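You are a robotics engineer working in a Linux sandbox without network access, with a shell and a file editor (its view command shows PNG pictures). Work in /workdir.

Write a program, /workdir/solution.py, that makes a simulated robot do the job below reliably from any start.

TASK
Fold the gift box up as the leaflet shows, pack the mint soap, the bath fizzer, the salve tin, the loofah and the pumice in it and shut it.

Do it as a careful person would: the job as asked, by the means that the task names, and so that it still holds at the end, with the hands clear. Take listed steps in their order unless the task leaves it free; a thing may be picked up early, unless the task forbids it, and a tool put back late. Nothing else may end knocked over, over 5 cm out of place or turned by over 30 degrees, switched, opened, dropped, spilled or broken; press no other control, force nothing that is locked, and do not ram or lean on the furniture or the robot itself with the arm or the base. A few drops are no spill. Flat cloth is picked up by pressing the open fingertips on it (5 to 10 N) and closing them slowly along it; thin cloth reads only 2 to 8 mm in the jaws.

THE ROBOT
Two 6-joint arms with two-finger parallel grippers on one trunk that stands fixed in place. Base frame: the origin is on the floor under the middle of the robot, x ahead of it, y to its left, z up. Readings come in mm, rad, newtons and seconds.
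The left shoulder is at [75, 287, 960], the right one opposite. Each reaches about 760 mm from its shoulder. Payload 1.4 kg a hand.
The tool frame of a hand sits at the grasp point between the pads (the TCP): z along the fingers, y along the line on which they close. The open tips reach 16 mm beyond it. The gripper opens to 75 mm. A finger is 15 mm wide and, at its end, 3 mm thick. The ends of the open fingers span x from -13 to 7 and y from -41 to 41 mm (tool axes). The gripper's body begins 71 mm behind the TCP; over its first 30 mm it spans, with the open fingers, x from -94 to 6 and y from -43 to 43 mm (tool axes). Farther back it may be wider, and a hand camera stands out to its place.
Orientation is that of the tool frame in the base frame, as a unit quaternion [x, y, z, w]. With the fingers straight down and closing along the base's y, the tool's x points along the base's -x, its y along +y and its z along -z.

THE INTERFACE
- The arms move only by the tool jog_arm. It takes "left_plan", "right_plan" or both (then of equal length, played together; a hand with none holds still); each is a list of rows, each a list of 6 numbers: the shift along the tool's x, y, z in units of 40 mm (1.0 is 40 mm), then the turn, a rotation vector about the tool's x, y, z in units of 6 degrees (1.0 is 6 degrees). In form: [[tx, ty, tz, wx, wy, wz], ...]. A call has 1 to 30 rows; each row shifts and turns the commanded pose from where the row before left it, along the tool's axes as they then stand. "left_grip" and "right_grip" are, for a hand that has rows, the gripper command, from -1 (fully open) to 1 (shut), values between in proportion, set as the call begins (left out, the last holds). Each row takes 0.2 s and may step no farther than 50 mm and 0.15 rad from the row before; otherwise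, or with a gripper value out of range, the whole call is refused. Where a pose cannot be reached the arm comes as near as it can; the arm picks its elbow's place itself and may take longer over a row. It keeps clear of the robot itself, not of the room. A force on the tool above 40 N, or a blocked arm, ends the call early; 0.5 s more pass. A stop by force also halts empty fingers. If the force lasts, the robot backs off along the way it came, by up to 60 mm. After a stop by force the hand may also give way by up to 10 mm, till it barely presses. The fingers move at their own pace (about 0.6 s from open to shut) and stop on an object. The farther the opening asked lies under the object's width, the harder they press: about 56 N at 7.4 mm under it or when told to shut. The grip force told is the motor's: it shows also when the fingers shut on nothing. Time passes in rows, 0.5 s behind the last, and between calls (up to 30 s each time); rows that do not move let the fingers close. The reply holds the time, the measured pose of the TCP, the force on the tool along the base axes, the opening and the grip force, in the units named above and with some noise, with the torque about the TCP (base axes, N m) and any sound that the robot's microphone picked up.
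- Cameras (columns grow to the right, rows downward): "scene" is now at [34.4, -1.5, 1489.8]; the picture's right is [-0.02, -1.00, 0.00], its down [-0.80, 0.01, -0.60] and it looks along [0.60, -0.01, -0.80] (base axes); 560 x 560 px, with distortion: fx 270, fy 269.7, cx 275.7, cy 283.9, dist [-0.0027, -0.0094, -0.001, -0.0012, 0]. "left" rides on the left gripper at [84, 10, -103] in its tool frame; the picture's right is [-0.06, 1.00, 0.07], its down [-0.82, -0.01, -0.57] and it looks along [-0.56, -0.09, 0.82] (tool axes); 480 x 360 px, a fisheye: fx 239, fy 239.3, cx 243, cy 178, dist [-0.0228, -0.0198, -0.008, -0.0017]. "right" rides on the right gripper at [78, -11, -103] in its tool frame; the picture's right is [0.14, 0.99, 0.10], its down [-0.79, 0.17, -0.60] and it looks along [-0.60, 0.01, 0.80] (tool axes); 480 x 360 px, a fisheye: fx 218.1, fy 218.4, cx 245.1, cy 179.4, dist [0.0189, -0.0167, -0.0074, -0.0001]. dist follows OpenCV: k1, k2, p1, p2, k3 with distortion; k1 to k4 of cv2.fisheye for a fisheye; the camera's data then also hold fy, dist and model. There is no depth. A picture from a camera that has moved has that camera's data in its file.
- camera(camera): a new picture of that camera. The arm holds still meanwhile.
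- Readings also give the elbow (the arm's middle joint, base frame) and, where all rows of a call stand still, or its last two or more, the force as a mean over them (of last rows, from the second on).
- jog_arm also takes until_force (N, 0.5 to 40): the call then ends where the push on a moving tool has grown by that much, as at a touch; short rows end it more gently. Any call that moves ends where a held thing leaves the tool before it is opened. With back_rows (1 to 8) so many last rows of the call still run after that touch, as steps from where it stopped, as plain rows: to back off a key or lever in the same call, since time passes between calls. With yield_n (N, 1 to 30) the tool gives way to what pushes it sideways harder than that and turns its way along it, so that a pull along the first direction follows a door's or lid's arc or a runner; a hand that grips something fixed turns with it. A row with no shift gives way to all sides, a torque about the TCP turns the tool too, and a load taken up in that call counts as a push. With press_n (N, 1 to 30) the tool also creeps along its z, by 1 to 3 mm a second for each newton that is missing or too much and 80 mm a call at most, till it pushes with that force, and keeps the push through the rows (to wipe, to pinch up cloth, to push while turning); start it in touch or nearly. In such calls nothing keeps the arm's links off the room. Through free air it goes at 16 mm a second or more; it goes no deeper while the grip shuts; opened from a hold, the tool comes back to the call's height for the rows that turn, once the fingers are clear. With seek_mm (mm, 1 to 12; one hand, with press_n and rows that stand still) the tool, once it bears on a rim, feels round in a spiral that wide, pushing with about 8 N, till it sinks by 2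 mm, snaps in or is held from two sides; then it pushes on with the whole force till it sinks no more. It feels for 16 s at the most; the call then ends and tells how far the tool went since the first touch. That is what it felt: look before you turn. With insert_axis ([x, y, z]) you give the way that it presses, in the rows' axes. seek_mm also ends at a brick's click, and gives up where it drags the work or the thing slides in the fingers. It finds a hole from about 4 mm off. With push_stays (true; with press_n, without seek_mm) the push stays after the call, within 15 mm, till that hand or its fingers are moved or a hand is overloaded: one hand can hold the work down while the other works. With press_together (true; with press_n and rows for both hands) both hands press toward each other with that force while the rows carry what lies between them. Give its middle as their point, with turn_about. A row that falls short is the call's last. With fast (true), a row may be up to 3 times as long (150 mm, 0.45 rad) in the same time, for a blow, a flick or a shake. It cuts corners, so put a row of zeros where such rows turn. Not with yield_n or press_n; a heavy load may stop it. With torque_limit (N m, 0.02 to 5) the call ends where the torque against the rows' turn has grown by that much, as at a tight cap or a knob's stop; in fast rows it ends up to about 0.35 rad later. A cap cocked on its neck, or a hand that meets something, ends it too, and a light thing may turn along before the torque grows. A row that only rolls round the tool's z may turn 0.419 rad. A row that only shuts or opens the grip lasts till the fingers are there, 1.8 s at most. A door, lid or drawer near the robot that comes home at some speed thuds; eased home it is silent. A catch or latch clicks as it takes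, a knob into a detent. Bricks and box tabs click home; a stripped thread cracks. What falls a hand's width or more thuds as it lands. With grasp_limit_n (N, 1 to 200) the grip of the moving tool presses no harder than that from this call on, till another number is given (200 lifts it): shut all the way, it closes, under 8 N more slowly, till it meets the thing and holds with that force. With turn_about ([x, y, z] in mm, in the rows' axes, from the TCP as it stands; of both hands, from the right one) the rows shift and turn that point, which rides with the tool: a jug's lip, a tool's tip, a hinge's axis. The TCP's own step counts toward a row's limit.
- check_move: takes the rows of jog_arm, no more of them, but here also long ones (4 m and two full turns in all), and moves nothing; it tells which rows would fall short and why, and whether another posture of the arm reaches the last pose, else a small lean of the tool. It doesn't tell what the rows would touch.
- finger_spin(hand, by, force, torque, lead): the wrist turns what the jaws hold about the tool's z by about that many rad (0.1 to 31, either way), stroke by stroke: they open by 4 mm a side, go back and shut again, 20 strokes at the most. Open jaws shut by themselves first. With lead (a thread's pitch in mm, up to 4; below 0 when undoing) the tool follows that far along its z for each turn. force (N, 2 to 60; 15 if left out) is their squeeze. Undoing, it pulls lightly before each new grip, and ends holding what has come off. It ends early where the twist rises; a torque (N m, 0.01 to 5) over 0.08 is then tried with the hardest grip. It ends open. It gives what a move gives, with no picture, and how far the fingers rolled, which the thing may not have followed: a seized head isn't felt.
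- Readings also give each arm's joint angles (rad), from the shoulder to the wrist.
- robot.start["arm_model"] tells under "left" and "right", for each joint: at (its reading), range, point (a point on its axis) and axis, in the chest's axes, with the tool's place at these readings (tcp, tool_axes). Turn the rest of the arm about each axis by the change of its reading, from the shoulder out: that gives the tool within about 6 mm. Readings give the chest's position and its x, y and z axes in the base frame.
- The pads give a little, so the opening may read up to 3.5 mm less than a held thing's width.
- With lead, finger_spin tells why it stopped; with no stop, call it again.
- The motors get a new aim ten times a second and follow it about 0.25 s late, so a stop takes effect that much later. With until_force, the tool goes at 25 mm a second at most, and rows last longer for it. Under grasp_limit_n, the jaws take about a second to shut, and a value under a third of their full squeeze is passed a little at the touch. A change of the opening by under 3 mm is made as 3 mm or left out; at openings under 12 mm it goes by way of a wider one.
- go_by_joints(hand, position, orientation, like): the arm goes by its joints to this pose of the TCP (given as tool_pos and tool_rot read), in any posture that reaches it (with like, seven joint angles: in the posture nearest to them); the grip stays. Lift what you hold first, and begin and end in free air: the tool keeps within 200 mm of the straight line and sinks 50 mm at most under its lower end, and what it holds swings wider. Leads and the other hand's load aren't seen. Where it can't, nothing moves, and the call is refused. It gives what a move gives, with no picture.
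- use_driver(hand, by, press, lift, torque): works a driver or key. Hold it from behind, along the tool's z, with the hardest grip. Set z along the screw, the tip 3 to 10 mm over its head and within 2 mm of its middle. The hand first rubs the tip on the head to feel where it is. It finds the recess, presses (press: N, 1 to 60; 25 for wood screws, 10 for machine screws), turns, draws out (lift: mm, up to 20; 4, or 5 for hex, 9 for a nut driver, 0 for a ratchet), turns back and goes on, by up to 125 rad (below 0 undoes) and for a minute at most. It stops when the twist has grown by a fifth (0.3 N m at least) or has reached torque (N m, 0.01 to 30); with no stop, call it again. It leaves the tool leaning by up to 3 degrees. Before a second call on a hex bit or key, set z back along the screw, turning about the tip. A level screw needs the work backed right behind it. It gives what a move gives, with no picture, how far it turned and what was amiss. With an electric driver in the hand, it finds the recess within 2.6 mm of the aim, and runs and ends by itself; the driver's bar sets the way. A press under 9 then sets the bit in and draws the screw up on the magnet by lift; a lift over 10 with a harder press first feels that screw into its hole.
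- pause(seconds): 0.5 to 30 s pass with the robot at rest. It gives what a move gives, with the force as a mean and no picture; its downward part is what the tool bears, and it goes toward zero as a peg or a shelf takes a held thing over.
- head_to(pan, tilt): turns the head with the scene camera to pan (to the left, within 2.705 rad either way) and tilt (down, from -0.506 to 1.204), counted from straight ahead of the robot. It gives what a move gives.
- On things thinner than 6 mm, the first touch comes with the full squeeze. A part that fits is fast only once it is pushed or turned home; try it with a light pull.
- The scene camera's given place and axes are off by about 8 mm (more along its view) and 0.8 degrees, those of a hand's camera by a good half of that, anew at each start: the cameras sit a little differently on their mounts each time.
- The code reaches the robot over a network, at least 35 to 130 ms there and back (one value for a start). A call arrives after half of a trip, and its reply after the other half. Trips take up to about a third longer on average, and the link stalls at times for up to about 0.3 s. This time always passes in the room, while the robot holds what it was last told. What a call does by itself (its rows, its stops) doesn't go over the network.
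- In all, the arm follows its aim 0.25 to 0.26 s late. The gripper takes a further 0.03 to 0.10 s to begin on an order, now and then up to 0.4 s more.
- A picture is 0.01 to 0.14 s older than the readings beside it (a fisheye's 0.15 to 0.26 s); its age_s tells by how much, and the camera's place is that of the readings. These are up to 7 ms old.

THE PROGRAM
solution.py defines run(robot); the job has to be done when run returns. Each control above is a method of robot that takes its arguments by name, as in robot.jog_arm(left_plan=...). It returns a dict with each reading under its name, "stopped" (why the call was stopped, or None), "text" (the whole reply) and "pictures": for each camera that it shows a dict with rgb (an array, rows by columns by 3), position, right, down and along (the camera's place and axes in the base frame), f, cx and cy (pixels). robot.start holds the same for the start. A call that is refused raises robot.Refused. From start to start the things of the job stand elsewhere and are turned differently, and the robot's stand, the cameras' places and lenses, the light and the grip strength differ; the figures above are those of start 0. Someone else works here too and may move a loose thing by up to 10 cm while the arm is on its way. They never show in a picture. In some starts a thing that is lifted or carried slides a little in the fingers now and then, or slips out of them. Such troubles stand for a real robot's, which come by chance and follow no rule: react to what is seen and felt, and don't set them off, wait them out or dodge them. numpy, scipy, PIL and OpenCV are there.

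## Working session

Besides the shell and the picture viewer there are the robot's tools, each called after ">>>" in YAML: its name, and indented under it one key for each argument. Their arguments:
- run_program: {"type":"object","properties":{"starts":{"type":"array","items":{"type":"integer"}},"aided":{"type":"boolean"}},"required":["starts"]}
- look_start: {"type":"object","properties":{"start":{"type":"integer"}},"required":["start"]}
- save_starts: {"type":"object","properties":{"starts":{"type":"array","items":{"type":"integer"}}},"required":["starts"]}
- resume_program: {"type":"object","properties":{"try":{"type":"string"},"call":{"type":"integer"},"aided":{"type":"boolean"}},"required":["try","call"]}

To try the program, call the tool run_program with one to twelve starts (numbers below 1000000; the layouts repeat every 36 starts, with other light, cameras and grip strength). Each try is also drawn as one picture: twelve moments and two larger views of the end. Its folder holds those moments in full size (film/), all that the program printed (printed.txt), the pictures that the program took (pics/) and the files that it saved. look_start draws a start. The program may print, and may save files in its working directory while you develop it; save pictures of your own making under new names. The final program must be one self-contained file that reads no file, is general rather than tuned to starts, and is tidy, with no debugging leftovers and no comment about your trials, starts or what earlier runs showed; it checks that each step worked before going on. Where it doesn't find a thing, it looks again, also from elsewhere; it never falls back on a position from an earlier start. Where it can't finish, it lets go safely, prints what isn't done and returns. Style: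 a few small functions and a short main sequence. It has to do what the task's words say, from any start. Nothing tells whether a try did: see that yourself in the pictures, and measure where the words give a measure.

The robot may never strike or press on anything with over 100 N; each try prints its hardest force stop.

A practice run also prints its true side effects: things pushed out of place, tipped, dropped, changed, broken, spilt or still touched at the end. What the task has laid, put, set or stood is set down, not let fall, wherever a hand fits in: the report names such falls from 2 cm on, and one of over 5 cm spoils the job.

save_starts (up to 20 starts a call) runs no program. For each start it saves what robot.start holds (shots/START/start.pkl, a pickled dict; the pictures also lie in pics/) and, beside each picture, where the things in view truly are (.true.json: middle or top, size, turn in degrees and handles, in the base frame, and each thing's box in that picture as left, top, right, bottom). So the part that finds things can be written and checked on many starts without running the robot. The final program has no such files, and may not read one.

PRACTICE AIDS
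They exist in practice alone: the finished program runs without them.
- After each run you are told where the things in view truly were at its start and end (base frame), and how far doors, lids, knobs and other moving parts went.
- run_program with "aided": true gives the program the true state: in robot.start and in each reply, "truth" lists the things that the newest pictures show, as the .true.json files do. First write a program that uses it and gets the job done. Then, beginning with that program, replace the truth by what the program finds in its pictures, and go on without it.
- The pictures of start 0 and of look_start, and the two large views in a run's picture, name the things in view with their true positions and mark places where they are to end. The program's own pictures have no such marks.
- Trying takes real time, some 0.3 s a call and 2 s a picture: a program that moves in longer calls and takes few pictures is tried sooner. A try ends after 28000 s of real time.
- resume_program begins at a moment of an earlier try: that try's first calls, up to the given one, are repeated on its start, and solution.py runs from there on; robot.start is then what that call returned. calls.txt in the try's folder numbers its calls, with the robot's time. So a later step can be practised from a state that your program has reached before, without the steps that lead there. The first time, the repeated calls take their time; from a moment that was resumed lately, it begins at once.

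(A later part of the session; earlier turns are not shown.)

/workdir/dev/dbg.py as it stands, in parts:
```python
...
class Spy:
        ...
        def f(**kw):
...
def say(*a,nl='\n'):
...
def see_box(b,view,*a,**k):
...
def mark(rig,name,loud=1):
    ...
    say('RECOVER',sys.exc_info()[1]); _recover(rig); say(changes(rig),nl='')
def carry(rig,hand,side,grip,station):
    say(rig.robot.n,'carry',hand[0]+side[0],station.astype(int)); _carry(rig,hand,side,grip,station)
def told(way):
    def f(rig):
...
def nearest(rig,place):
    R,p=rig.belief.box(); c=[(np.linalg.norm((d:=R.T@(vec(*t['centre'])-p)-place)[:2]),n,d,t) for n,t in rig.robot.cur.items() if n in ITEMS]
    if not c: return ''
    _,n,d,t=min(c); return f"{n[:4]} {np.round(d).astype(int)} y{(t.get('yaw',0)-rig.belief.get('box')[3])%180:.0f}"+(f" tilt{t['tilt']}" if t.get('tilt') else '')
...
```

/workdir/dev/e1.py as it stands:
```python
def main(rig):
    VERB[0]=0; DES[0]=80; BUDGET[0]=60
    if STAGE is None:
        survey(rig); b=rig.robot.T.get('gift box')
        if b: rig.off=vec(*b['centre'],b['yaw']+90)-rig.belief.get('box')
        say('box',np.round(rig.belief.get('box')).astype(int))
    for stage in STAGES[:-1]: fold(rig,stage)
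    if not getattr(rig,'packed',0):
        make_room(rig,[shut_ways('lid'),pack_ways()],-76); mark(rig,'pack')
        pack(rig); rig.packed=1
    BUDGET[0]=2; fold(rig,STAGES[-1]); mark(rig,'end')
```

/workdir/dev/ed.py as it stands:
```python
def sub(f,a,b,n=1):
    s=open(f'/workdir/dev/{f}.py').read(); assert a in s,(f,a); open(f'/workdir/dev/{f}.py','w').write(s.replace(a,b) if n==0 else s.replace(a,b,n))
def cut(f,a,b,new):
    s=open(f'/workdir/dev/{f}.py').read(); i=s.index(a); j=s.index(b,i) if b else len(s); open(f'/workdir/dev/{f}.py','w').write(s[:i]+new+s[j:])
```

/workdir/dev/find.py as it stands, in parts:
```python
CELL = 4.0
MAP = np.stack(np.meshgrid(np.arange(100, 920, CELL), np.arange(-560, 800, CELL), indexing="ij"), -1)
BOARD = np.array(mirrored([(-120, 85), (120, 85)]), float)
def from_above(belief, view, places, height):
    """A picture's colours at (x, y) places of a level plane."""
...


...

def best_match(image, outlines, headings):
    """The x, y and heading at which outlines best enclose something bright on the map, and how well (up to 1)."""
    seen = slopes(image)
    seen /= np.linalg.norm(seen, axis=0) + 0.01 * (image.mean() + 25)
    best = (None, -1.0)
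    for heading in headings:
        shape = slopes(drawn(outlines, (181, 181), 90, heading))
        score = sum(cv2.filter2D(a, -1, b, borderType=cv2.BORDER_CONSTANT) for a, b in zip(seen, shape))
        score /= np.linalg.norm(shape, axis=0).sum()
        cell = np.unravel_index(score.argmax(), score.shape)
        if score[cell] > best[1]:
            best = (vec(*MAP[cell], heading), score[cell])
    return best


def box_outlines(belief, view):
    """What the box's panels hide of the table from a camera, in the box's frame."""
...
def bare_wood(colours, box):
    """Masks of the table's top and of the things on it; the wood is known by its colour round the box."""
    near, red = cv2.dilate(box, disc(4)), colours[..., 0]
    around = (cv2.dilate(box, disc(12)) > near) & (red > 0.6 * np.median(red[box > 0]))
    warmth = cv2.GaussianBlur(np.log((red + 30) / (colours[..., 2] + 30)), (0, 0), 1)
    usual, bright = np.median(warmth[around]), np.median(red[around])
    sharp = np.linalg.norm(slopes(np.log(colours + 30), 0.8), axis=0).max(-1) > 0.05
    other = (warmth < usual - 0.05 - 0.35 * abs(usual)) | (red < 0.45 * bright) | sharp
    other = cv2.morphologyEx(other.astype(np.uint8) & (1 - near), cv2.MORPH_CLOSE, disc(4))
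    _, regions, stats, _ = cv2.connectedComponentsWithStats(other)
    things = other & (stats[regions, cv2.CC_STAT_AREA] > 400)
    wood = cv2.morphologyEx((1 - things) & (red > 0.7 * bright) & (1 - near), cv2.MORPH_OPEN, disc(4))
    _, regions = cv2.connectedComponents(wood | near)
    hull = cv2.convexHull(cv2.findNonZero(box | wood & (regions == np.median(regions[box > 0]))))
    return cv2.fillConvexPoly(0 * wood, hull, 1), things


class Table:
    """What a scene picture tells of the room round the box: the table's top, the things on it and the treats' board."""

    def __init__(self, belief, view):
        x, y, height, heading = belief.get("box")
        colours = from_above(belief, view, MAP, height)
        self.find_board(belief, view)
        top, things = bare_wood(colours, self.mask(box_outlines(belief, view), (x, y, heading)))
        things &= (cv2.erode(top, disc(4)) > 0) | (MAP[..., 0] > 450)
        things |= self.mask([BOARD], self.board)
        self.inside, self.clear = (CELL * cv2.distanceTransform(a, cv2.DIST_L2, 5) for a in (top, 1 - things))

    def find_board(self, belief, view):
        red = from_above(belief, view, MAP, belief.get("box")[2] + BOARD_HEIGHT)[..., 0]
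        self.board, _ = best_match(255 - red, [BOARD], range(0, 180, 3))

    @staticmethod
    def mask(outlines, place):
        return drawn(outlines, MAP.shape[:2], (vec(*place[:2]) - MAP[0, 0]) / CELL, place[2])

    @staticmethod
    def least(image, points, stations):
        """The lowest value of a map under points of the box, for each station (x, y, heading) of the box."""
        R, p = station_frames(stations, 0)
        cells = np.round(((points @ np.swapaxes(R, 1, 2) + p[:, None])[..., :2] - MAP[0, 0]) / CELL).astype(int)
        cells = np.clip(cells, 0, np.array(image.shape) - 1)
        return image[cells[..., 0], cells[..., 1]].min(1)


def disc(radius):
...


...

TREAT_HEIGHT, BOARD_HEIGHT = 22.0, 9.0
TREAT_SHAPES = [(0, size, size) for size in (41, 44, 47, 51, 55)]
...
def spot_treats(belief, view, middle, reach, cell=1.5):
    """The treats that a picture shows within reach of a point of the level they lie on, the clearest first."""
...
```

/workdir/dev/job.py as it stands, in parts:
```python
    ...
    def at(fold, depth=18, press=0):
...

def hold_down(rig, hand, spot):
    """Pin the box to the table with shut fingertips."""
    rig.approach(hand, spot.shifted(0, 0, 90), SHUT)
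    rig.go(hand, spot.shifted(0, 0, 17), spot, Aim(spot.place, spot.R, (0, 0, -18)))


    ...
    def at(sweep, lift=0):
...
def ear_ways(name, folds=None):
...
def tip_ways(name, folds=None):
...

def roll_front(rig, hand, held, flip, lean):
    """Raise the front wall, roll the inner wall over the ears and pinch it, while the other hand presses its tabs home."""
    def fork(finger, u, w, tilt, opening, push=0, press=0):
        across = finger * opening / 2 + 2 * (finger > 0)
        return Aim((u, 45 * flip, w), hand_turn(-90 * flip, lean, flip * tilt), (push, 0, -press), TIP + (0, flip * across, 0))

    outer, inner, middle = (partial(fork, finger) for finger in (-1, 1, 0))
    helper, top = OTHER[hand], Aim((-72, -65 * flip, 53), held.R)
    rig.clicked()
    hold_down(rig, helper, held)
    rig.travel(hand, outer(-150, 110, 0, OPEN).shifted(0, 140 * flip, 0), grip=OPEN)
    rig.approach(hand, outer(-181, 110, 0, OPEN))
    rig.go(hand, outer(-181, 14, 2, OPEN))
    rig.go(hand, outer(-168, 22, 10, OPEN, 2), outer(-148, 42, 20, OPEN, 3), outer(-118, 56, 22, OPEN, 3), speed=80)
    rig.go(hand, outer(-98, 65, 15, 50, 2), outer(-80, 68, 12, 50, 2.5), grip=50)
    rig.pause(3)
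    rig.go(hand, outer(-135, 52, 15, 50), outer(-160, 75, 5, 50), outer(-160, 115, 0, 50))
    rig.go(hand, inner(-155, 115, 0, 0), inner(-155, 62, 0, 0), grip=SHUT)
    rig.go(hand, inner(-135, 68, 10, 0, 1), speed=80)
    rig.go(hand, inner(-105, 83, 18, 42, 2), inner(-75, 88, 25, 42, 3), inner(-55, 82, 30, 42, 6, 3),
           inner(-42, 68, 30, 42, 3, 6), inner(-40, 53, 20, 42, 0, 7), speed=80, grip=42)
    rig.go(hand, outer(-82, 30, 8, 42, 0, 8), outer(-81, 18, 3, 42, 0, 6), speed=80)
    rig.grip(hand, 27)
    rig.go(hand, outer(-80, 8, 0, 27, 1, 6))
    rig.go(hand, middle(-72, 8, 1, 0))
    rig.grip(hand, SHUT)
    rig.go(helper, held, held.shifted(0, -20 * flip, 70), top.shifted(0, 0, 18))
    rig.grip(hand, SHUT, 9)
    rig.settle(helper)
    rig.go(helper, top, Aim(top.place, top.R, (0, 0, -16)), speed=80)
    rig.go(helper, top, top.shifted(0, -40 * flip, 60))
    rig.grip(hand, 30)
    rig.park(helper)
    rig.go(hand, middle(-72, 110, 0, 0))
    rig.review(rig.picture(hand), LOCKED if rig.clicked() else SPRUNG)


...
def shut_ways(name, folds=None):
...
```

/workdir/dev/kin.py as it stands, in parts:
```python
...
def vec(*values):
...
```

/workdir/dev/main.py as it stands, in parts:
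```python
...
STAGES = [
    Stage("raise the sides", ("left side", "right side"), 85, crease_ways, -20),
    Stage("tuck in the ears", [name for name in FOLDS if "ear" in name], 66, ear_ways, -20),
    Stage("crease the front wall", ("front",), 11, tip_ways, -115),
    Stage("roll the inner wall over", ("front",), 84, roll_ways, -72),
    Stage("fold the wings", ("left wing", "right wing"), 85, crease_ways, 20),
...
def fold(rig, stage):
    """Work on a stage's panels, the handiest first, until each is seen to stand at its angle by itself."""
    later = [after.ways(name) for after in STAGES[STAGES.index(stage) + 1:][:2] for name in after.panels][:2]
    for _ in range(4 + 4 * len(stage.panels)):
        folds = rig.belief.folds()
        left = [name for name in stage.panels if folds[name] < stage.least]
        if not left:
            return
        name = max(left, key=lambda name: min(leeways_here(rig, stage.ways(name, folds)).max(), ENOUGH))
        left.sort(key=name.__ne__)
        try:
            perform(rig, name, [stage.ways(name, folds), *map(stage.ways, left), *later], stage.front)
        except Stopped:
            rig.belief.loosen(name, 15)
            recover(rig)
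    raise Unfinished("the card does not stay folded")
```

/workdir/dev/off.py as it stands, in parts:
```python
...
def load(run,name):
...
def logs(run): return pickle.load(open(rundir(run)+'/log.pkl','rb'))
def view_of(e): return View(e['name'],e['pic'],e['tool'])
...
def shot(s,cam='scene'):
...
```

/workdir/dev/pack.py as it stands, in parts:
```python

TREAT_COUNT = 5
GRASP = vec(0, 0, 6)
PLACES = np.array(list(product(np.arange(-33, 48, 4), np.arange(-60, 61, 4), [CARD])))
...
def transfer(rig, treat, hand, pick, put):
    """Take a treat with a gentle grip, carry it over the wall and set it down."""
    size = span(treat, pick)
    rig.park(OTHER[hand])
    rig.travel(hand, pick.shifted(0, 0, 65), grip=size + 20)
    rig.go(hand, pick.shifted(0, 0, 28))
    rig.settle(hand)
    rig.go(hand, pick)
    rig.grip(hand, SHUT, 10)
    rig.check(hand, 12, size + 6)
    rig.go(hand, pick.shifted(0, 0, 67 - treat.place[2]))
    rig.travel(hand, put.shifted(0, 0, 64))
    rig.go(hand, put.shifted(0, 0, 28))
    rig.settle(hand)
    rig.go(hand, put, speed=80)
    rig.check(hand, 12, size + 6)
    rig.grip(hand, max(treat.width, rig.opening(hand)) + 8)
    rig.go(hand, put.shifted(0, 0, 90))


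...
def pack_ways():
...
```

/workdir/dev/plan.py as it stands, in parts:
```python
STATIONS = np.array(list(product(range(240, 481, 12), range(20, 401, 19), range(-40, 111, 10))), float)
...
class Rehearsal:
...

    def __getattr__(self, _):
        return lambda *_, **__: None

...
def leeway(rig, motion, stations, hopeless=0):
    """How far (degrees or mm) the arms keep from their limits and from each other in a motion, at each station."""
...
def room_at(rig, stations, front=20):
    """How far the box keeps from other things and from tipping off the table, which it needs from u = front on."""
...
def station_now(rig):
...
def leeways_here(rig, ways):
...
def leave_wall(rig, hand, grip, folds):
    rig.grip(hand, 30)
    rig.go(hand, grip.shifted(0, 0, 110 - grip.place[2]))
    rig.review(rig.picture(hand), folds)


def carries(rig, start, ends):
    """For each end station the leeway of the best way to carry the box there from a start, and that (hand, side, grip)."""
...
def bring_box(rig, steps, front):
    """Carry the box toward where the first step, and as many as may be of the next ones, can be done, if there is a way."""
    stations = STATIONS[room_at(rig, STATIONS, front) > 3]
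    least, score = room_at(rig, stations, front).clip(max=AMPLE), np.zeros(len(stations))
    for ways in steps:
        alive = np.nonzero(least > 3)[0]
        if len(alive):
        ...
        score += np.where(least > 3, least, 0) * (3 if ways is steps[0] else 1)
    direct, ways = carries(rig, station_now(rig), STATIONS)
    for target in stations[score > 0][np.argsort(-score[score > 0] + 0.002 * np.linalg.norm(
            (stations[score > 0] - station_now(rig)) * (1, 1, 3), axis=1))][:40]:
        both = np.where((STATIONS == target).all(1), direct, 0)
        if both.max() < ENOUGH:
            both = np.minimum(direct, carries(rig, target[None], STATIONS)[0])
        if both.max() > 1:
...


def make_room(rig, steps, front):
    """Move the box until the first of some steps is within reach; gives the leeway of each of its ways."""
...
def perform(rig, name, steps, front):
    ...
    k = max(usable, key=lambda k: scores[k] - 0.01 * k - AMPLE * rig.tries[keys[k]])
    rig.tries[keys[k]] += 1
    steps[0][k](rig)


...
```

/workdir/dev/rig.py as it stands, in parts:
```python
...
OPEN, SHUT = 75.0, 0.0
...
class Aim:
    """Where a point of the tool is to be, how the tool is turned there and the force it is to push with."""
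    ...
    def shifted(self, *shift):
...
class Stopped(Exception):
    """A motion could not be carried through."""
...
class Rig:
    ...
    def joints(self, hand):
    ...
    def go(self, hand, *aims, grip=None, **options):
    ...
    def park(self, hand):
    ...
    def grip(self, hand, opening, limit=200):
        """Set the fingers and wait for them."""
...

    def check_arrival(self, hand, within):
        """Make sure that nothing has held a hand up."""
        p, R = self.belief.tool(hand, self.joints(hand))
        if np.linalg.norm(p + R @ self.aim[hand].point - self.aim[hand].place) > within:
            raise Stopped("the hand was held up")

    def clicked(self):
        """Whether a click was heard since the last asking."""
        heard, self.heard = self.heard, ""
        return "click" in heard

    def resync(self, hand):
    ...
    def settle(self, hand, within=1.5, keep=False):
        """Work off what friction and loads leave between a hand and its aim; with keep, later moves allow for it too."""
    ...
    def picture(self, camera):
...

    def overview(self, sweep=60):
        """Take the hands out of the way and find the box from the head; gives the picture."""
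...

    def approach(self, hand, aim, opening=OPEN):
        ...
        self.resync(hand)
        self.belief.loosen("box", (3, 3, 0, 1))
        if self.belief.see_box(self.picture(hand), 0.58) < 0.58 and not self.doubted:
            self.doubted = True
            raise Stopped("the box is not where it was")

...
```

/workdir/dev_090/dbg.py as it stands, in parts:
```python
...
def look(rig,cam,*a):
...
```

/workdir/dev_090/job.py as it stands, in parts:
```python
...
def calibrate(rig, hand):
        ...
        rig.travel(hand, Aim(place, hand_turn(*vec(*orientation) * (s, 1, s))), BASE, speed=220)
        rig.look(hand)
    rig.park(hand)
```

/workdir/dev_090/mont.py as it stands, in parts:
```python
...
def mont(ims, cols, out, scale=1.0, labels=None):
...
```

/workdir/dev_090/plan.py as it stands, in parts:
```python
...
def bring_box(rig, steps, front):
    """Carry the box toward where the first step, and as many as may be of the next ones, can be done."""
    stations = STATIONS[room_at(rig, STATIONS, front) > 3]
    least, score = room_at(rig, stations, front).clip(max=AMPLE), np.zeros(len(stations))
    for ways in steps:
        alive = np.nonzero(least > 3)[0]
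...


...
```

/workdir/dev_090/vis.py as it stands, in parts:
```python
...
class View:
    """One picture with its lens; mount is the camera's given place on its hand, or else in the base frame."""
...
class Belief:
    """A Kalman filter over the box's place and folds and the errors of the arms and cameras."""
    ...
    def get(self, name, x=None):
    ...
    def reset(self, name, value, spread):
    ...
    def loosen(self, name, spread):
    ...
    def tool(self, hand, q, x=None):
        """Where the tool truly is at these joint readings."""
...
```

```bash
cd /workdir; cat > dev/T <<'E'
#!/usr/bin/env python3
import sys,pickle,glob,numpy as np
r=sys.argv[1].split('_'); T=pickle.load(open(glob.glob('/workdir/runs/%03d_start%s/trace.pkl'%(int(r[0]),r[1]))[0],'rb'))
A=lambda k:''.join(w[0] for w in k.split()) if ' ' in k else k
I=lambda v:','.join('%.0f'%x for x in np.round(v)+0.0)
last={}; lb=''
for e in T:
    ch={k:v for k,v in e['folds'].items() if abs(v-last.get(k,0))>1.5}; last.update(ch)
    if any(int(a.split('-')[0])<=e['n']<=int(a.split('-')[-1]) for a in sys.argv[2:]):
        b=' '.join(e['box'].split())
        print(e['n'],e['h'][0],I(e['aim']),'d',I(e['pos']-e['aim']),'F',I(e['F']),'w%.0f'%e['w'],' '.join('%s=%.0f'%(A(k),v) for k,v in ch.items()),b if b[:-2]!=lb[:-2] else ''); lb=b or lb
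E
chmod +x dev/T; dev/T 91_14 360-372; dev/T 91_2 365-373; python3 - <<'E'
import pickle,numpy as np
for r in ('14','2','9'):
    T=pickle.load(open(f'/workdir/runs/091_start{r}/trace.pkl','rb'))
    print(r,' '.join('%d%s:%.0f'%(e['n'],e['h'][0],e['pos'][2]) for e in T if 'press=24' in e['at'][1] or '-18)' in e['at'][1]))
E
python3 - <<'E'
exec(open('/workdir/dev/off.py').read())
L=logs('91_2'); ix=[i for i,e in enumerate(L) if e['n']>634][:3]; print(ix,[L[i]['name'] for i in ix])
ims=[L[i]['pic']['rgb'][...,::-1] for i in ix]; mont([cv2.resize(i[140:410,160:520],(480,360)) if len(i)==560 else i for i in ims],3,'/tmp/a.png',1,['']*3)
E
```

```text
360 r -40,-45,53 d -1,1,-1 F 1,-1,5 w42 rfe=96 inner=12 top=83 front=90 rs=88 [10 -5 2] 3.0
361 r -81,-45,18 d 8,-1,-1 F 0,-1,4 w42 rfe=92 inner=35 top=98 rs=90 
363 r -80,-45,8 d 7,-5,-4 F 1,3,4 w27 rfe=90 inner=70 top=91 front=89 
364 r -72,-45,8 d 11,-3,-2 F 1,-1,1 w27  
366 l -72,65,71 d -1,-1,0 F 3,2,-1 w0 inner=108 top=72 lfe=90 [ 8 -7 3] 1.0
368 l -72,65,53 d 2,3,-1 F 2,0,16 w0 inner=104 top=76 [ 8 -9 3] 0.0
369 l -72,105,113 d -1,-2,-3 F -2,-1,0 w0  
371 l -317,340,201 d 2,1,-2 F 3,4,1 w0 inner=102 [ 8 -7 2] 0.0
372 r -72,-45,110 d 0,-1,-5 F -1,-2,-2 w30  
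365 r -72,-45,8 d 6,0,5 F 3,0,4 w26  [-4 2 3] -0.6
367 l -72,65,71 d 3,5,-2 F 3,-1,-1 w0 top=70 inner=110 lfe=90 [-4 2 4] 0.4
369 l -72,65,71 d -1,-1,0 F 2,-1,0 w0  [-4 3 4] 0.4
370 l -72,65,53 d 3,1,-1 F 0,2,15 w0 top=80 inner=100 [-4 2 4] 0.4
371 l -72,105,113 d 2,-2,-2 F 2,-1,-1 w0  [-4 3 3] 0.4
373 l 115,427,202 d 3,-3,-1 F -4,-1,-3 w0  
14 37l:1 56l:0 114l:2 150l:2 204r:-4 227r:-1 266r:-5 289l:2 347l:1 402l:0 419l:-0 436l:0 453l:0 510l:1 568l:-0 586l:-1 603l:0
2 36l:1 54l:1 116l:2 133l:2 187r:-1 227l:2 250r:-2 306l:2 348l:1 404l:0 421l:-1 438l:-0 494l:1 551l:-1
9 34l:1 52l:1 88l:1 108l:2 231r:3 254r:3 294l:1
[106, 107, 108] ['scene', 'right', 'right']
```

View /tmp/a.png

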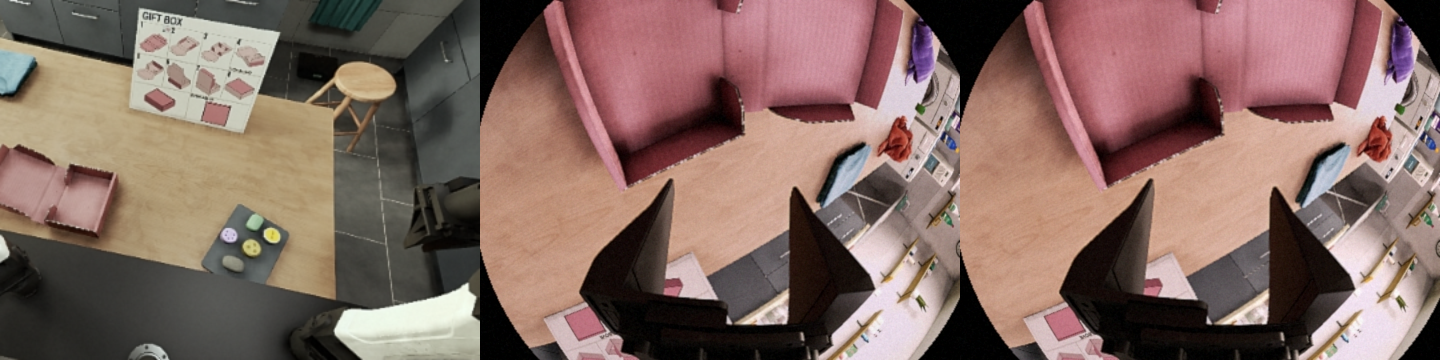

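```bash
cd /workdir; dev/T 91_14 400-406 417-423 434-440 566-572; dev/T 91_9 86-92;  dev/T 91_14 772-780; python3 - <<'E'
exec(open('/workdir/dev/off.py').read())
print(load('91_2','27').table.board)
rig=load('91_9','289'); print(rig.table.board); rig.belief.reset('right front ear',85,0)
st=STATIONS[room_at(rig,STATIONS,-20)>3]; W=ear_ways('right back ear'); l=np.max([leeway(rig,w,st) for w in W],0); print(len(st),(l>7).sum(),room_at(rig,station_now(rig),-20),leeways_here(rig,W).max())
d,_=carries(rig,station_now(rig),STATIONS); print((d>1).sum())
L=logs('91_9'); v=view_of(L[7]); im=from_above(rig.belief,v,MAP,750)[...,::-1].copy(); im[rig.table.clear==0]*=(1,1,.3); im[rig.table.inside==0]*=.5
cv2.imwrite('/tmp/a.png',cv2.resize(im[::-1,::-1],None,fx=1.6,fy=1.6))
E
```

```text
400 l 205,-59,9 d 1,-1,3 F 0,1,1 w75  [ 4 -7 3] 0.2
401 l 205,-59,9 d 0,-1,0 F 0,0,1 w75  
402 l 205,-71,3 d -1,-1,-2 F 1,-1,24 w75  [ 4 -7 2] 0.2
403 l 205,-71,3 d -1,-2,-2 F 1,0,22 w70  [ 4 -8 2] 0.2
404 l 205,-59,3 d -1,1,-4 F 0,0,21 w53 rw=17 
405 l 205,-59,3 d -1,-2,-1 F -2,0,6 w74  
406 l 205,-59,73 d 0,0,-5 F 7,-1,-1 w75  
417 l 205,59,9 d 2,0,3 F -2,-1,1 w75  [ 4 -6 2] -0.0
418 l 205,59,9 d 0,0,0 F 5,1,0 w75  
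419 l 205,71,3 d 0,1,-3 F -2,-2,23 w75  
420 l 205,71,3 d 0,2,-3 F 1,0,23 w71  [ 5 -6 2] -0.0
421 l 205,59,3 d 1,-1,-3 F 1,1,24 w58 lw=7 
422 l 205,59,3 d 1,0,-1 F -2,0,8 w75  
423 l 205,59,73 d -2,0,-4 F -1,0,-2 w75  
434 l 205,59,14 d 1,0,4 F -6,0,1 w75  
435 l 205,59,14 d 1,0,1 F 1,0,0 w75  
436 l 205,59,3 d 0,3,-3 F 0,-1,25 w75  [ 4 -5 2] -0.2
437 l 205,59,3 d 0,3,-3 F 3,0,23 w70  
438 l 205,59,3 d 1,-2,-4 F 4,-1,22 w50 lw=12 
439 l 205,59,3 d 1,1,0 F -1,0,7 w75  
440 l 205,59,73 d -1,1,-2 F -2,-1,-3 w75  
566 l 236,0,9 d -2,0,-2 F 4,0,0 w75  [ 4 -7 2] -0.1
567 l 236,0,9 d 0,-1,-1 F 9,0,-1 w75  
568 l 248,0,3 d 0,2,-3 F 0,1,22 w75  
569 l 248,0,3 d -1,1,-2 F 2,2,22 w68  
570 l 236,0,3 d -8,1,-8 F 1,-1,19 w50 flap=4 [ 5 -6 2] -0.1
571 l 236,0,3 d 1,3,-1 F -1,-1,6 w74  
572 l 236,0,73 d 0,-2,-4 F 5,2,0 w75  
86 l 0,-73,9 d 1,-1,3 F -2,7,2 w75  [7 5 3] 0.3
87 l 0,-73,9 d 0,0,0 F 0,0,0 w75  
88 l 0,-85,3 d -5,1,-1 F 0,0,24 w74  
89 l 0,-85,3 d -3,1,-2 F 0,-3,24 w72  [7 4 3] 0.3
90 l 0,-73,3 d -4,7,-4 F -1,-1,23 w56 rs=6 
91 l 0,-73,3 d -1,1,0 F -3,3,10 w75  
92 l 0,-73,73 d -1,2,-6 F -3,9,-1 w75  [7 5 3] 0.3
772 l -25,8,80 d 0,1,-2 F 0,-1,-3 w45  [-6 -4 3] -0.1
773 l -25,8,44 d 0,1,-1 F 0,1,1 w45  
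774 l -25,8,44 d 0,1,-1 F 1,2,0 w45  
775 l -25,8,44 d 1,2,-1 F 0,1,-1 w45  
776 l -25,8,44 d 0,0,0 F -1,1,-1 w45  
779 l -20,31,115 d 1,1,-1 F -2,1,-2 w48  
780 l 308,107,202 d 1,0,1 F -4,4,-2 w48  
[ 280. -212.  153.]
[ 532. -100.   54.]
506 0 [10.] -16.55490280512412
470[ WARN:0@2.495] global loadsave.cpp:1063 imwrite_ Unsupported depth image for selected encoder is fallbacked to CV_8U.
```

View /tmp/a.png

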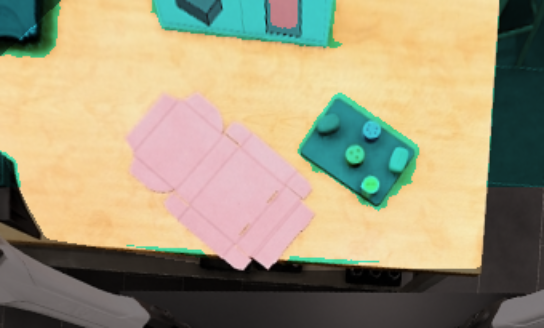

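```bash
cd /workdir; dev/T 91_14 706-715 748-758 | cut -c1-75; python3 - <<'E'
exec(open('/workdir/dev/off.py').read())
rig=load('91_14','pack')
st=STATIONS; f=lambda W:np.max([leeway(rig,w,st) for w in W],0)
a,b,c=f(shut_ways('lid')),f(pack_ways()),f(tip_ways('back'))
for n,m in (('shut',a>10),('pack',b>10),('both',(a>10)&(b>10)),('+tip',(a>10)&(b>10)&(c>10))):
    print(n,' '.join('%d:%d-%d/%d-%d'%(h,*np.c_[st[k].min(0),st[k].max(0)][:2].ravel()) for h in range(30,111,20) if (k:=m&(st[:,2]==h)).any()))
E
```

```text
706 l -395,-48,26 d -1,-2,3 F 1,0,0 w55  [-6 -4 3] 0.2
708 l -395,-48,84 d 1,-1,-5 F 3,1,-1 w37  
709 l 39,-56,84 d 0,1,-3 F -1,-2,0 w37  
710 l 39,-56,48 d -1,1,1 F 1,1,3 w37  
711 l 39,-56,48 d 0,0,0 F -2,-1,0 w37  
712 l 39,-56,20 d -2,-3,6 F 1,2,6 w37 inner=99 top=80 [-6 -5 3] 0.2
714 l 39,-56,110 d 1,3,-3 F 1,0,-2 w45  [-7 -5 3] 0.2
715 l 307,107,202 d 1,0,-1 F -2,1,-2 w45  
748 l -515,64,54 d 0,0,-1 F 11,4,1 w67  [-6 -4 3] -0.1
749 l -515,64,26 d -1,-1,6 F -2,-1,0 w67  
751 l -515,64,84 d 5,1,-9 F -2,-1,-2 w42  
753 l 39,48,84 d -1,-1,-2 F -1,-1,-1 w42  
754 l 39,48,48 d 0,-1,-1 F 0,1,1 w42  
755 l 39,48,20 d -1,-1,0 F -1,-1,3 w42  
757 l 39,48,110 d 0,0,-4 F 0,-1,-2 w55  
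758 l 308,106,202 d -1,0,-1 F -2,0,-1 w55  
shut 70:336-408/20-153 90:324-480/20-267 110:420-432/20-77
pack 30:240-444/20-153 50:240-444/20-153 70:240-444/20-153 90:240-444/20-153 110:240-444/20-153
both 70:336-408/20-115 90:324-444/20-115 110:420-432/20-39
+tip 70:336-360/96-115
```

```bash
cd /workdir; python3 - <<'E'
exec(open('dev/ed.py').read())
cut('find','    hull = cv2.convexHull(cv2.findNonZero','class Table','''    return wood & (regions == np.median(regions[box > 0])), things


def hull(mask):
    return cv2.fillConvexPoly(0 * mask, cv2.convexHull(cv2.findNonZero(mask)), 1)


''')
cut('find','        self.find_board(belief, view)\n','    @staticmethod','''        box = self.mask(box_outlines(belief, view), (x, y, heading))
        wood, things = bare_wood(colours, box)
        self.find_board(belief, view)
        things &= (cv2.erode(hull(wood), disc(4)) > 0) | (MAP[..., 0] > 450)
        things = cv2.morphologyEx(things, cv2.MORPH_OPEN, disc(2)) | self.mask([BOARD], self.board)
        self.inside, self.clear = (CELL * cv2.distanceTransform(a, cv2.DIST_L2, 5) for a in (hull(wood | box), 1 - things))

    def find_board(self, belief, view):
        """The board is the dark oblong under the treats, or near where it last lay."""
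        level = belief.get("box")[2] + BOARD_HEIGHT
        if self.board is None:
            treats = spot_treats(belief, view, vec(420, -60, level), 380, 2)[:TREAT_COUNT]
            self.board = np.median([treat.place for treat in treats], 0)
        near = np.linalg.norm(MAP - self.board[:2], axis=-1) < 115
        self.board, _ = best_match(255 - from_above(belief, view, MAP, level)[..., 0], [BOARD], range(0, 180, 3), near)

''')
sub('find','        self.find_board(belief, view)\n','        self.board = None\n        self.find_board(belief, view)\n')
sub('find','def best_match(image, outlines, headings):','def best_match(image, outlines, headings, allowed=True):')
sub('find','score /= np.linalg.norm(shape, axis=0).sum()','score *= allowed / np.linalg.norm(shape, axis=0).sum()')
sub('find',"Masks of the table's top and","Masks of the table's bare wood and")
sub('pack','TREAT_COUNT = 5\n',''); sub('find','TREAT_HEIGHT, BOARD_HEIGHT =','TREAT_COUNT = 5\nTREAT_HEIGHT, BOARD_HEIGHT =')
sub('plan','''    stations = STATIONS[room_at(rig, STATIONS, front) > 3]
''','''    stations = np.r_[station_now(rig), STATIONS[room_at(rig, STATIONS, front) > 3]]
''')
cut('plan','    direct, ways = carries(rig, station_now(rig), STATIONS)','        both = np.where','''    score -= 0.002 * np.linalg.norm((stations - stations[0]) * (1, 1, 3), axis=1)
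    if score[0] > max(0.8 * score.max(), 0):
        return False
    direct, ways = carries(rig, station_now(rig), STATIONS)
    for target in stations[score > 0][np.argsort(-score[score > 0])][:40]:
''')
sub('plan','can be done, if there is a way."""','can be done.\n\n    Tells whether the box was moved.\n    """')
sub('rig','''        self.belief.loosen("box", (3, 3, 0, 1))
        if self.belief.see_box(self.picture(hand), 0.58) < 0.58 and not self.doubted:
''','''        if not self.look(hand) and not self.doubted:
''')
sub('rig','''    def overview(self''','''    def look(self, hand):
        """Place the box finely by a hand's camera; tells whether it was recognised."""
        self.belief.loosen("box", (3, 3, 0, 1))
        return self.belief.see_box(self.picture(hand), 0.55) >= 0.55

    def overview(self''')
sub('rig','''    def check_arrival(self, hand, within):
        """Make sure that nothing has held a hand up."""
        p, R = self.belief.tool(hand, self.joints(hand))
        if np.linalg.norm(p + R @ self.aim[hand].point - self.aim[hand].place) > within:
            raise Stopped("the hand was held up")

    def clicked(self):
        """Whether a click was heard since the last asking."""
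        heard, self.heard = self.heard, ""
        return "click" in heard
''','''    def off_aim(self, hand):
        p, R = self.belief.tool(hand, self.joints(hand))
        return p + R @ self.aim[hand].point - self.aim[hand].place

    def check_arrival(self, hand, within):
        """Make sure that nothing has held a hand up."""
        if np.linalg.norm(self.off_aim(hand)) > within:
            raise Stopped("the hand was held up")

    def feel_wall(self, hand):
        """A pinched wall draws the hand off its aim by as much as the box lies off."""
        across = self.aim[hand].R[:2, 1]
        self.belief.mean[self.belief.at["box"][:2]] += across * (across @ self.off_aim(hand)[:2])

    def clicked(self):
        return "click" in self.heard
''')
sub('plan','''    rig.tries[keys[k]] += 1
''','''    rig.tries[keys[k]] += 1
    rig.heard = ""
''')
sub('job','    rig.clicked()\n    hold_down','    hold_down')
cut('job','    rig.go(helper, held, held.shifted(0, -20','    rig.grip(hand, 30)\n    rig.park(helper)','''    rig.go(helper, held, held.shifted(0, -20 * flip, 70), top.shifted(0, 0, 18))
    rig.feel_wall(hand)
    rig.grip(hand, SHUT, 9)
    press_home(rig, helper, top)
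    rig.go(helper, top.shifted(0, -40 * flip, 60))
''')
sub('job','Aim((-72, -65 * flip, 53), held.R)','Aim((-70, -65 * flip, 53), held.R)')
sub('job','def roll_front(','''def press_home(rig, hand, top):
    """Press on the rolled wall's top, here and there, until its tabs click."""
    for shift, force in ((0, 16), (4, 18), (-4, 20), (8, 22), (1, 27), (-3, 27)):
        if not rig.clicked():
            aim = top.shifted(shift, 0, 0)
            rig.go(hand, aim.shifted(0, 0, 12))
            rig.settle(hand)
            rig.go(hand, aim, Aim(aim.place, aim.R, (0, 0, -force)), speed=80)
            rig.go(hand, aim, aim.shifted(0, 0, 12))


def roll_front(''')
sub('plan','''    def __getattr__(self, _):''','''    def clicked(self):
        return any(aim.place[2] > 40 and aim.force[2] < -10 for scene in self.scenes for aim in scene.values())

    def __getattr__(self, _):''') if 0 else None
sub('pack','''    rig.go(hand, put.shifted(0, 0, 28))
''','''    rig.look(hand)
    rig.go(hand, put.shifted(0, 0, 28))
''')
sub('main','range(4 + 4 * len(stage.panels))','range(4 + 6 * len(stage.panels))')
sub('main','''    later = [after.ways(name) for after in STAGES[STAGES.index(stage) + 1:][:2] for name in after.panels][:2]''','''    later = ([after.ways(name) for after in STAGES[STAGES.index(stage) + 1:] for name in after.panels] + [pack_ways()])[:3]''')
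sub('e1',"make_room(rig,[shut_ways('lid'),pack_ways()],-76);","bring_box(rig,[shut_ways('lid'),pack_ways()],-76); make_room(rig,[shut_ways('lid'),pack_ways()],-76);")
sub('dbg',"R.T@(vec(*t['centre'])-p)-place","R.T@(vec(*t['centre'])-p-rig.off[:3])-place")
sub('dbg',"def carry(rig,hand,side,grip,station):\n    say(","def carry(rig,hand,side,grip,station):\n    mark(rig,str(rig.robot.n+1),0); say(")
E
cat > dev/L <<'E'
#!/usr/bin/env python3
import sys,glob,re
for d in sorted(glob.glob('/workdir/runs/*'))[-int(sys.argv[1]):]:
    s=open(d+'/log.txt').read(); s=re.sub(r' +',' ',s).replace('[ ','[').replace('left','L').replace('right','R').replace('; the commanded pose is now the measured one','')
    if len(sys.argv)<3:
        s=re.sub(r'\n\d+ (lift|scoop|bend) \w \w+ > (\w+=[\d/]+)( \w[fb]e=-[\d/-]+)* (?=\n)',r' \2',s); s=re.sub(r'\n\d+ carry \w+ (\[[-\d ]+\]) > (?=\n)',r' \1',s); s=re.sub(r' \d+x\d+ y\d+ s[\d.]+| y\d+','',s)
    print('#####',d.split('/')[-1],s)
E
cat > /tmp/t.py <<'E'
exec(open('/workdir/dev/off.py').read())
def f(s):
    st,T=shot(s); v=View('scene',st['pictures']['scene']); b=T['gift box']; B=Belief(); B.reset('box',(*b['centre'],b['yaw']+90),1); t=Table(B,v); tb=T.get('treats board')
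    return round(np.linalg.norm(t.board[:2]-tb['centre'][:2])) if tb else -1
from multiprocessing import Pool
with Pool(2) as p: print(p.map(f,range(36)))
rig=load('91_9','289'); B0=load('91_9','27').belief; rig.table=Table(B0,view_of(logs('91_9')[7])); rig.belief.reset('right front ear',85,0)
st=STATIONS[room_at(rig,STATIONS,-20)>3]; W=ear_ways('right back ear'); l=np.max([leeway(rig,w,st) for w in W],0); print(len(st),(l>7).sum(),st[l>7][::5][:6].tolist())
rig=load('91_2','pack'); rig.table.find_board(rig.belief,view_of(logs('91_2')[106])); print(rig.table.board)
E
OMP_NUM_THREADS=1 python3 /tmp/t.py
```

```text
[-1, 15, 9, 1, 16, 34, -1, -1, 8, -1, 18, 85, 86, -1, 4, -1, 19, 10, -1, 3, -1, -1, 6, 15, -1, 12, 11, 8, 4, 19, 8, 16, 17, 2, 11, -1]
3015 52 [[300.0, 191.0, 40.0], [312.0, 229.0, 60.0], [312.0, 267.0, 40.0], [324.0, 248.0, 60.0], [324.0, 286.0, 60.0], [324.0, 305.0, 70.0]]
[ 280. -212.  153.]
```

```bash
cd /workdir; python3 dev/mk.py e1
```

```text
(no output)
```

>>> run_program:
  starts: [9,11,12,34]
  aided: true

```text
start 9: the program ran to its end; ended at 538 s after 344 calls; force stops 0; side effects: none; picture: runs/092_start9/film.png
truly, at the start (base frame, mm): gift box middle [430.0, 212.0, 750.0], turned -40.0 degrees; mint soap middle [507.0, -187.0, 767.0], turned -19.0 degrees; gift box inside top [431.0, 213.0, 751.0], turned -40.0 degrees; bath fizzer middle [577.0, -120.0, 768.0], turned 41.0 degrees; salve tin middle [442.0, -118.0, 768.0], turned 93.0 degrees; loofah middle [516.0, -80.0, 769.0]; pumice middle [594.0, -14.0, 769.0], turned -69.0 degrees; gift box wall top middle [346.0, 113.0, 750.0], turned to -0.0 degrees (shut 90.0, open 0.0); gift box inner wall middle [329.0, 92.0, 750.0], turned to -0.0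 degrees (shut 90.0, open 0.0); gift box front wall middle [364.0, 134.0, 750.0], turned to -0.0 degrees (shut 90.0, open 0.0); gift box left front ear middle [271.0, 212.0, 750.0], turned to -0.0 degrees (shut 90.0, open 0.0); gift box left side middle [337.0, 290.0, 750.0], turned to 0.0 degrees (shut 90.0, open 0.0); gift box right front ear middle [456.0, 55.0, 750.0], turned to -0.0 degrees (shut 90.0, open 0.0); gift box right side middle [522.0, 133.0, 750.0], turned to 0.0 degrees (shut 90.0, open 0.0); gift box back wall middle [495.0, 289.0, 750.0], turned to -0.0 degrees (shut 90.0, open 0.0); gift box left back ear middle [402.0, 367.0, 750.0], turned to 0.0 degrees (shut 90.0, open 0.0)
truly, at the end (base frame, mm): mint soap middle [507.0, -187.0, 767.0], turned -19.0 degrees; bath fizzer middle [577.0, -120.0, 768.0], turned 41.0 degrees; salve tin middle [442.0, -118.0, 768.0], turned 93.0 degrees; loofah middle [516.0, -80.0, 769.0]; pumice middle [594.0, -14.0, 769.0], turned -69.0 degrees
truly, parts that move: gift box wall top turns from 90 (shut) to 0 (open) degrees: -0 at the start, -0 to -0 on the way, 0 at the end; gift box inner wall turns from 90 (shut) to 0 (open) degrees: -0 at the start, -0 to -0 on the way, 0 at the end; gift box front wall turns from 90 (shut) to 0 (open) degrees: -0 at the start, -1.2 to 0.3 on the way, 0.1 at the end; gift box left front ear turns from 90 (shut) to 0 (open) degrees: -0 at the start, -32 to 145.4 on the way, 82.5 at the end; gift box left side turns from 90 (shut) to 0 (open) degrees: 0 at the start, 0 to 149.1 on the way, 88.6 at the end; gift box right front ear turns from 90 (shut) to 0 (open) degrees: -0 at the start, -30 to 155.8 on the way, 89.1 at the end; gift box right side turns from 90 (shut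) to 0 (open) degrees: 0 at the start, 0 to 148.7 on the way, 88.6 at the end; gift box back wall turns from 90 (shut) to 0 (open) degrees: -0 at the start, -1 to 1.7 on the way, -0 at the end

start 11: the program ran to its end; ended at 1213 s after 765 calls; force stops 1, the hardest at 40 N; side effects: none; picture: runs/092_start11/film.png
truly, at the start (base frame, mm): gift box middle [476.0, 178.0, 747.0], turned -34.0 degrees; mint soap middle [641.0, -226.0, 764.0], turned 163.0 degrees; gift box inside top [477.0, 180.0, 749.0], turned -34.0 degrees; bath fizzer middle [567.0, -205.0, 766.0], turned -24.0 degrees; salve tin middle [626.0, -303.0, 764.0], turned 53.0 degrees; loofah middle [560.0, -270.0, 765.0]; pumice middle [486.0, -254.0, 764.0], turned -125.0 degrees; gift box left front ear middle [319.0, 160.0, 747.0], turned to -0.0 degrees (shut 90.0, open 0.0); gift box inner wall middle [389.0, 48.0, 747.0], turned to -0.0 degrees (shut 90.0, open 0.0); gift box wall top middle [405.0, 71.0, 747.0], turned to -0.0 degrees (shut 90.0, open 0.0); gift box front wall middle [420.0, 94.0, 747.0], turned to -0.0 degrees (shut 90.0, open 0.0); gift box left side middle [375.0, 245.0, 747.0], turned to 0.0 degrees (shut 90.0, open 0.0); gift box right front ear middle [520.0, 26.0, 747.0], turned to -0.0 degrees (shut 90.0, open 0.0); treats board middle [580.0, -243.0, 750.0], turned -94.0 degrees; gift box left back ear middle [431.0, 329.0, 747.0], turned to 0.0 degrees (shut 90.0, open 0.0); gift box right side middle [577.0, 111.0, 747.0], turned to 0.0 degrees (shut 90.0, open 0.0)
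truly, at the end (base frame, mm): gift box middle [377.0, 68.0, 747.0], turned -12.0 degrees; mint soap middle [425.0, 31.0, 759.0], turned 141.0 degrees; gift box inside top [377.0, 70.0, 749.0], turned -12.0 degrees; bath fizzer middle [418.0, 96.0, 761.0], turned 54.0 degrees; salve tin middle [376.0, 44.0, 759.0], turned 12.0 degrees; loofah middle [346.0, 104.0, 760.0]; pumice middle [321.0, 55.0, 759.0], turned -166.0 degrees; treats board middle [580.0, -243.0, 750.0], turned -94.0 degrees
truly, parts that move: gift box left front ear turns from 90 (shut) to 0 (open) degrees: -0 at the start, -27.8 to 134.9 on the way, 89.6 at the end; gift box inner wall turns from 90 (shut) to 0 (open) degrees: -0 at the start, -0 to 107.4 on the way, 97.7 at the end; gift box wall top turns from 90 (shut) to 0 (open) degrees: -0 at the start, -0 to 98 on the way, 81.3 at the end; gift box front wall turns from 90 (shut) to 0 (open) degrees: -0 at the start, -0.3 to 90.5 on the way, 89.5 at the end; gift box left side turns from 90 (shut) to 0 (open) degrees: 0 at the start, 0 to 148.2 on the way, 91.5 at the end; gift box right front ear turns from 90 (shut) to 0 (open) degrees: -0 at the start, -29.6 to 156 on the way, 89.6 at the end; gift box left back ear turns from 90 (shut) to 0 (open) degrees: 0 at the start, -28.3 to 157.3 on the way, 88.6 at the end; gift box right side turns from 90 (shut) to 0 (open) degrees: 0 at the start, 0 to 148.6 on the way, 90.4 at the end

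start 12: the program ran to its end; ended at 1391 s after 873 calls; force stops 3, the hardest at 40 N; side effects: none; picture: runs/092_start12/film.png
truly, at the start (base frame, mm): gift box middle [352.0, 302.0, 738.0], turned -73.0 degrees; mint soap middle [526.0, -102.0, 756.0], turned 114.0 degrees; gift box inside top [354.0, 303.0, 739.0], turned -73.0 degrees; bath fizzer middle [415.0, -40.0, 757.0], turned -35.0 degrees; salve tin middle [526.0, -19.0, 756.0], turned 58.0 degrees; loofah middle [441.0, -135.0, 757.0]; pumice middle [444.0, 55.0, 756.0], turned -32.0 degrees; gift box right side middle [387.0, 186.0, 738.0], turned to 0.0 degrees (shut 90.0, open 0.0); gift box right front ear middle [289.0, 157.0, 738.0], turned to -0.0 degrees (shut 90.0, open 0.0); gift box front wall middle [255.0, 273.0, 738.0], turned to -0.0 degrees (shut 90.0, open 0.0); gift box wall top middle [229.0, 265.0, 738.0], turned to -0.0 degrees (shut 90.0, open 0.0); gift box right back ear middle [484.0, 216.0, 738.0], turned to 0.0 degrees (shut 90.0, open 0.0); treats board middle [475.0, -43.0, 741.0], turned -171.0 degrees; gift box inner wall middle [202.0, 257.0, 738.0], turned to -0.0 degrees (shut 90.0, open 0.0); gift box back wall middle [449.0, 332.0, 738.0], turned to -0.0 degrees (shut 90.0, open 0.0); gift box left side middle [317.0, 418.0, 738.0], turned to 0.0 degrees (shut 90.0, open 0.0)
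truly, at the end (base frame, mm): gift box middle [350.0, 167.0, 738.0], turned 3.0 degrees; mint soap middle [308.0, 127.0, 751.0], turned 101.0 degrees; gift box inside top [350.0, 169.0, 739.0], turned 3.0 degrees; bath fizzer middle [306.0, 178.0, 751.0], turned -145.0 degrees; salve tin middle [357.0, 122.0, 750.0], turned 101.0 degrees; loofah middle [404.0, 127.0, 752.0]; pumice middle [418.0, 183.0, 750.0], turned -105.0 degrees; gift box lid flap middle [344.0, 308.0, 923.0], turned to 63.5 degrees (shut 90.0, open 0.0); gift box lid middle [344.0, 301.0, 841.0], turned to 27.8 degrees (shut 90.0, open 0.0); gift box left lid wing middle [253.0, 280.0, 849.0], turned to 90.0 degrees (shut 90.0, open 0.0); gift box right lid wing middle [437.0, 288.0, 849.0], turned to 90.0 degrees (shut 90.0, open 0.0); gift box back wall middle [346.0, 261.0, 755.0], turned to 44.5 degrees (shut 90.0, open 0.0); gift box left back ear middle [278.0, 236.0, 763.0], turned to 91.7 degrees (shut 90.0, open 0.0); gift box right back ear middle [416.0, 244.0, 763.0], turned to 89.7 degrees (shut 90.0, open 0.0); gift box left side middle [254.0, 163.0, 763.0], turned to 89.3 degrees (shut 90.0, open 0.0)
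truly, parts that move: gift box right side turns from 90 (shut) to 0 (open) degrees: 0 at the start, 0 to 149.3 on the way, 89.3 at the end; gift box right front ear turns from 90 (shut) to 0 (open) degrees: -0 at the start, -32.9 to 149.2 on the way, 89.6 at the end; gift box front wall turns from 90 (shut) to 0 (open) degrees: -0 at the start, -0 to 90 on the way, 89.4 at the end; gift box wall top turns from 90 (shut) to 0 (open) degrees: -0 at the start, -0.2 to 97.6 on the way, 86 at the end; gift box right back ear turns from 90 (shut) to 0 (open) degrees: 0 at the start, -33.4 to 157.8 on the way, 89.7 at the end; gift box inner wall turns from 90 (shut) to 0 (open) degrees: -0 at the start, -0 to 110.3 on the way, 93.1 at the end; gift box back wall turns from 90 (shut) to 0 (open) degrees: -0 at the start, -1.4 to 90.7 on the way, 44.5 at the end; gift box left side turns from 90 (shut) to 0 (open) degrees: 0 at the start, 0 to 148.6 on the way, 89.3 at the end

start 34: the program ran to its end; ended at 781 s after 297 calls; force stops 0; side effects: none; picture: runs/092_start34/film.png
truly, at the start (base frame, mm): gift box middle [465.0, 56.0, 744.0], turned -57.0 degrees; mint soap middle [430.0, -377.0, 762.0], turned 23.0 degrees; gift box inside top [466.0, 57.0, 746.0], turned -57.0 degrees; bath fizzer middle [486.0, -283.0, 764.0], turned -124.0 degrees; salve tin middle [357.0, -352.0, 763.0], turned 91.0 degrees; loofah middle [375.0, -271.0, 765.0]; pumice middle [433.0, -217.0, 763.0], turned 95.0 degrees; gift box inner wall middle [334.0, -31.0, 744.0], turned to -0.0 degrees (shut 90.0, open 0.0); gift box wall top middle [357.0, -16.0, 744.0], turned to -0.0 degrees (shut 90.0, open 0.0); gift box left front ear middle [313.0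, 100.0, 744.0], turned to -0.0 degrees (shut 90.0, open 0.0); gift box front wall middle [381.0, 0.0, 744.0], turned to -0.0 degrees (shut 90.0, open 0.0); treats board middle [437.0, -298.0, 748.0], turned 162.0 degrees; gift box left side middle [398.0, 157.0, 744.0], turned to 0.0 degrees (shut 90.0, open 0.0); gift box right front ear middle [446.0, -102.0, 744.0], turned to -0.0 degrees (shut 90.0, open 0.0); gift box right side middle [532.0, -45.0, 744.0], turned to 0.0 degrees (shut 90.0, open 0.0); gift box left back ear middle [482.0, 212.0, 744.0], turned to 0.0 degrees (shut 90.0, open 0.0)
truly, at the end (base frame, mm): gift box middle [464.0, 58.0, 745.0], turned -57.0 degrees; mint soap middle [430.0, -377.0, 762.0], turned 23.0 degrees; gift box inside top [466.0, 59.0, 746.0], turned -57.0 degrees; bath fizzer middle [486.0, -283.0, 764.0], turned -124.0 degrees; salve tin middle [357.0, -352.0, 763.0], turned 91.0 degrees; loofah middle [375.0, -271.0, 765.0]; pumice middle [433.0, -217.0, 763.0], turned 95.0 degrees; treats board middle [437.0, -298.0, 748.0], turned 162.0 degrees
truly, parts that move: gift box inner wall turns from 90 (shut) to 0 (open) degrees: -0 at the start, -0 to -0 on the way, -0 at the end; gift box wall top turns from 90 (shut) to 0 (open) degrees: -0 at the start, -0 to -0 on the way, -0 at the end; gift box left front ear turns from 90 (shut) to 0 (open) degrees: -0 at the start, -0 to -0 on the way, 0 at the end; gift box front wall turns from 90 (shut) to 0 (open) degrees: -0 at the start, -0 to -0 on the way, 0 at the end; gift box left side turns from 90 (shut) to 0 (open) degrees: 0 at the start, 0 to 0.6 on the way, 0 at the end; gift box right front ear turns from 90 (shut) to 0 (open) degrees: -0 at the start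, -0 to -0 on the way, -0 at the end; gift box right side turns from 90 (shut) to 0 (open) degrees: 0 at the start, 0 to 0 on the way, 0 at the end; gift box left back ear turns from 90 (shut) to 0 (open) degrees: 0 at the start, 0 to 0 on the way, 0 at the end
```

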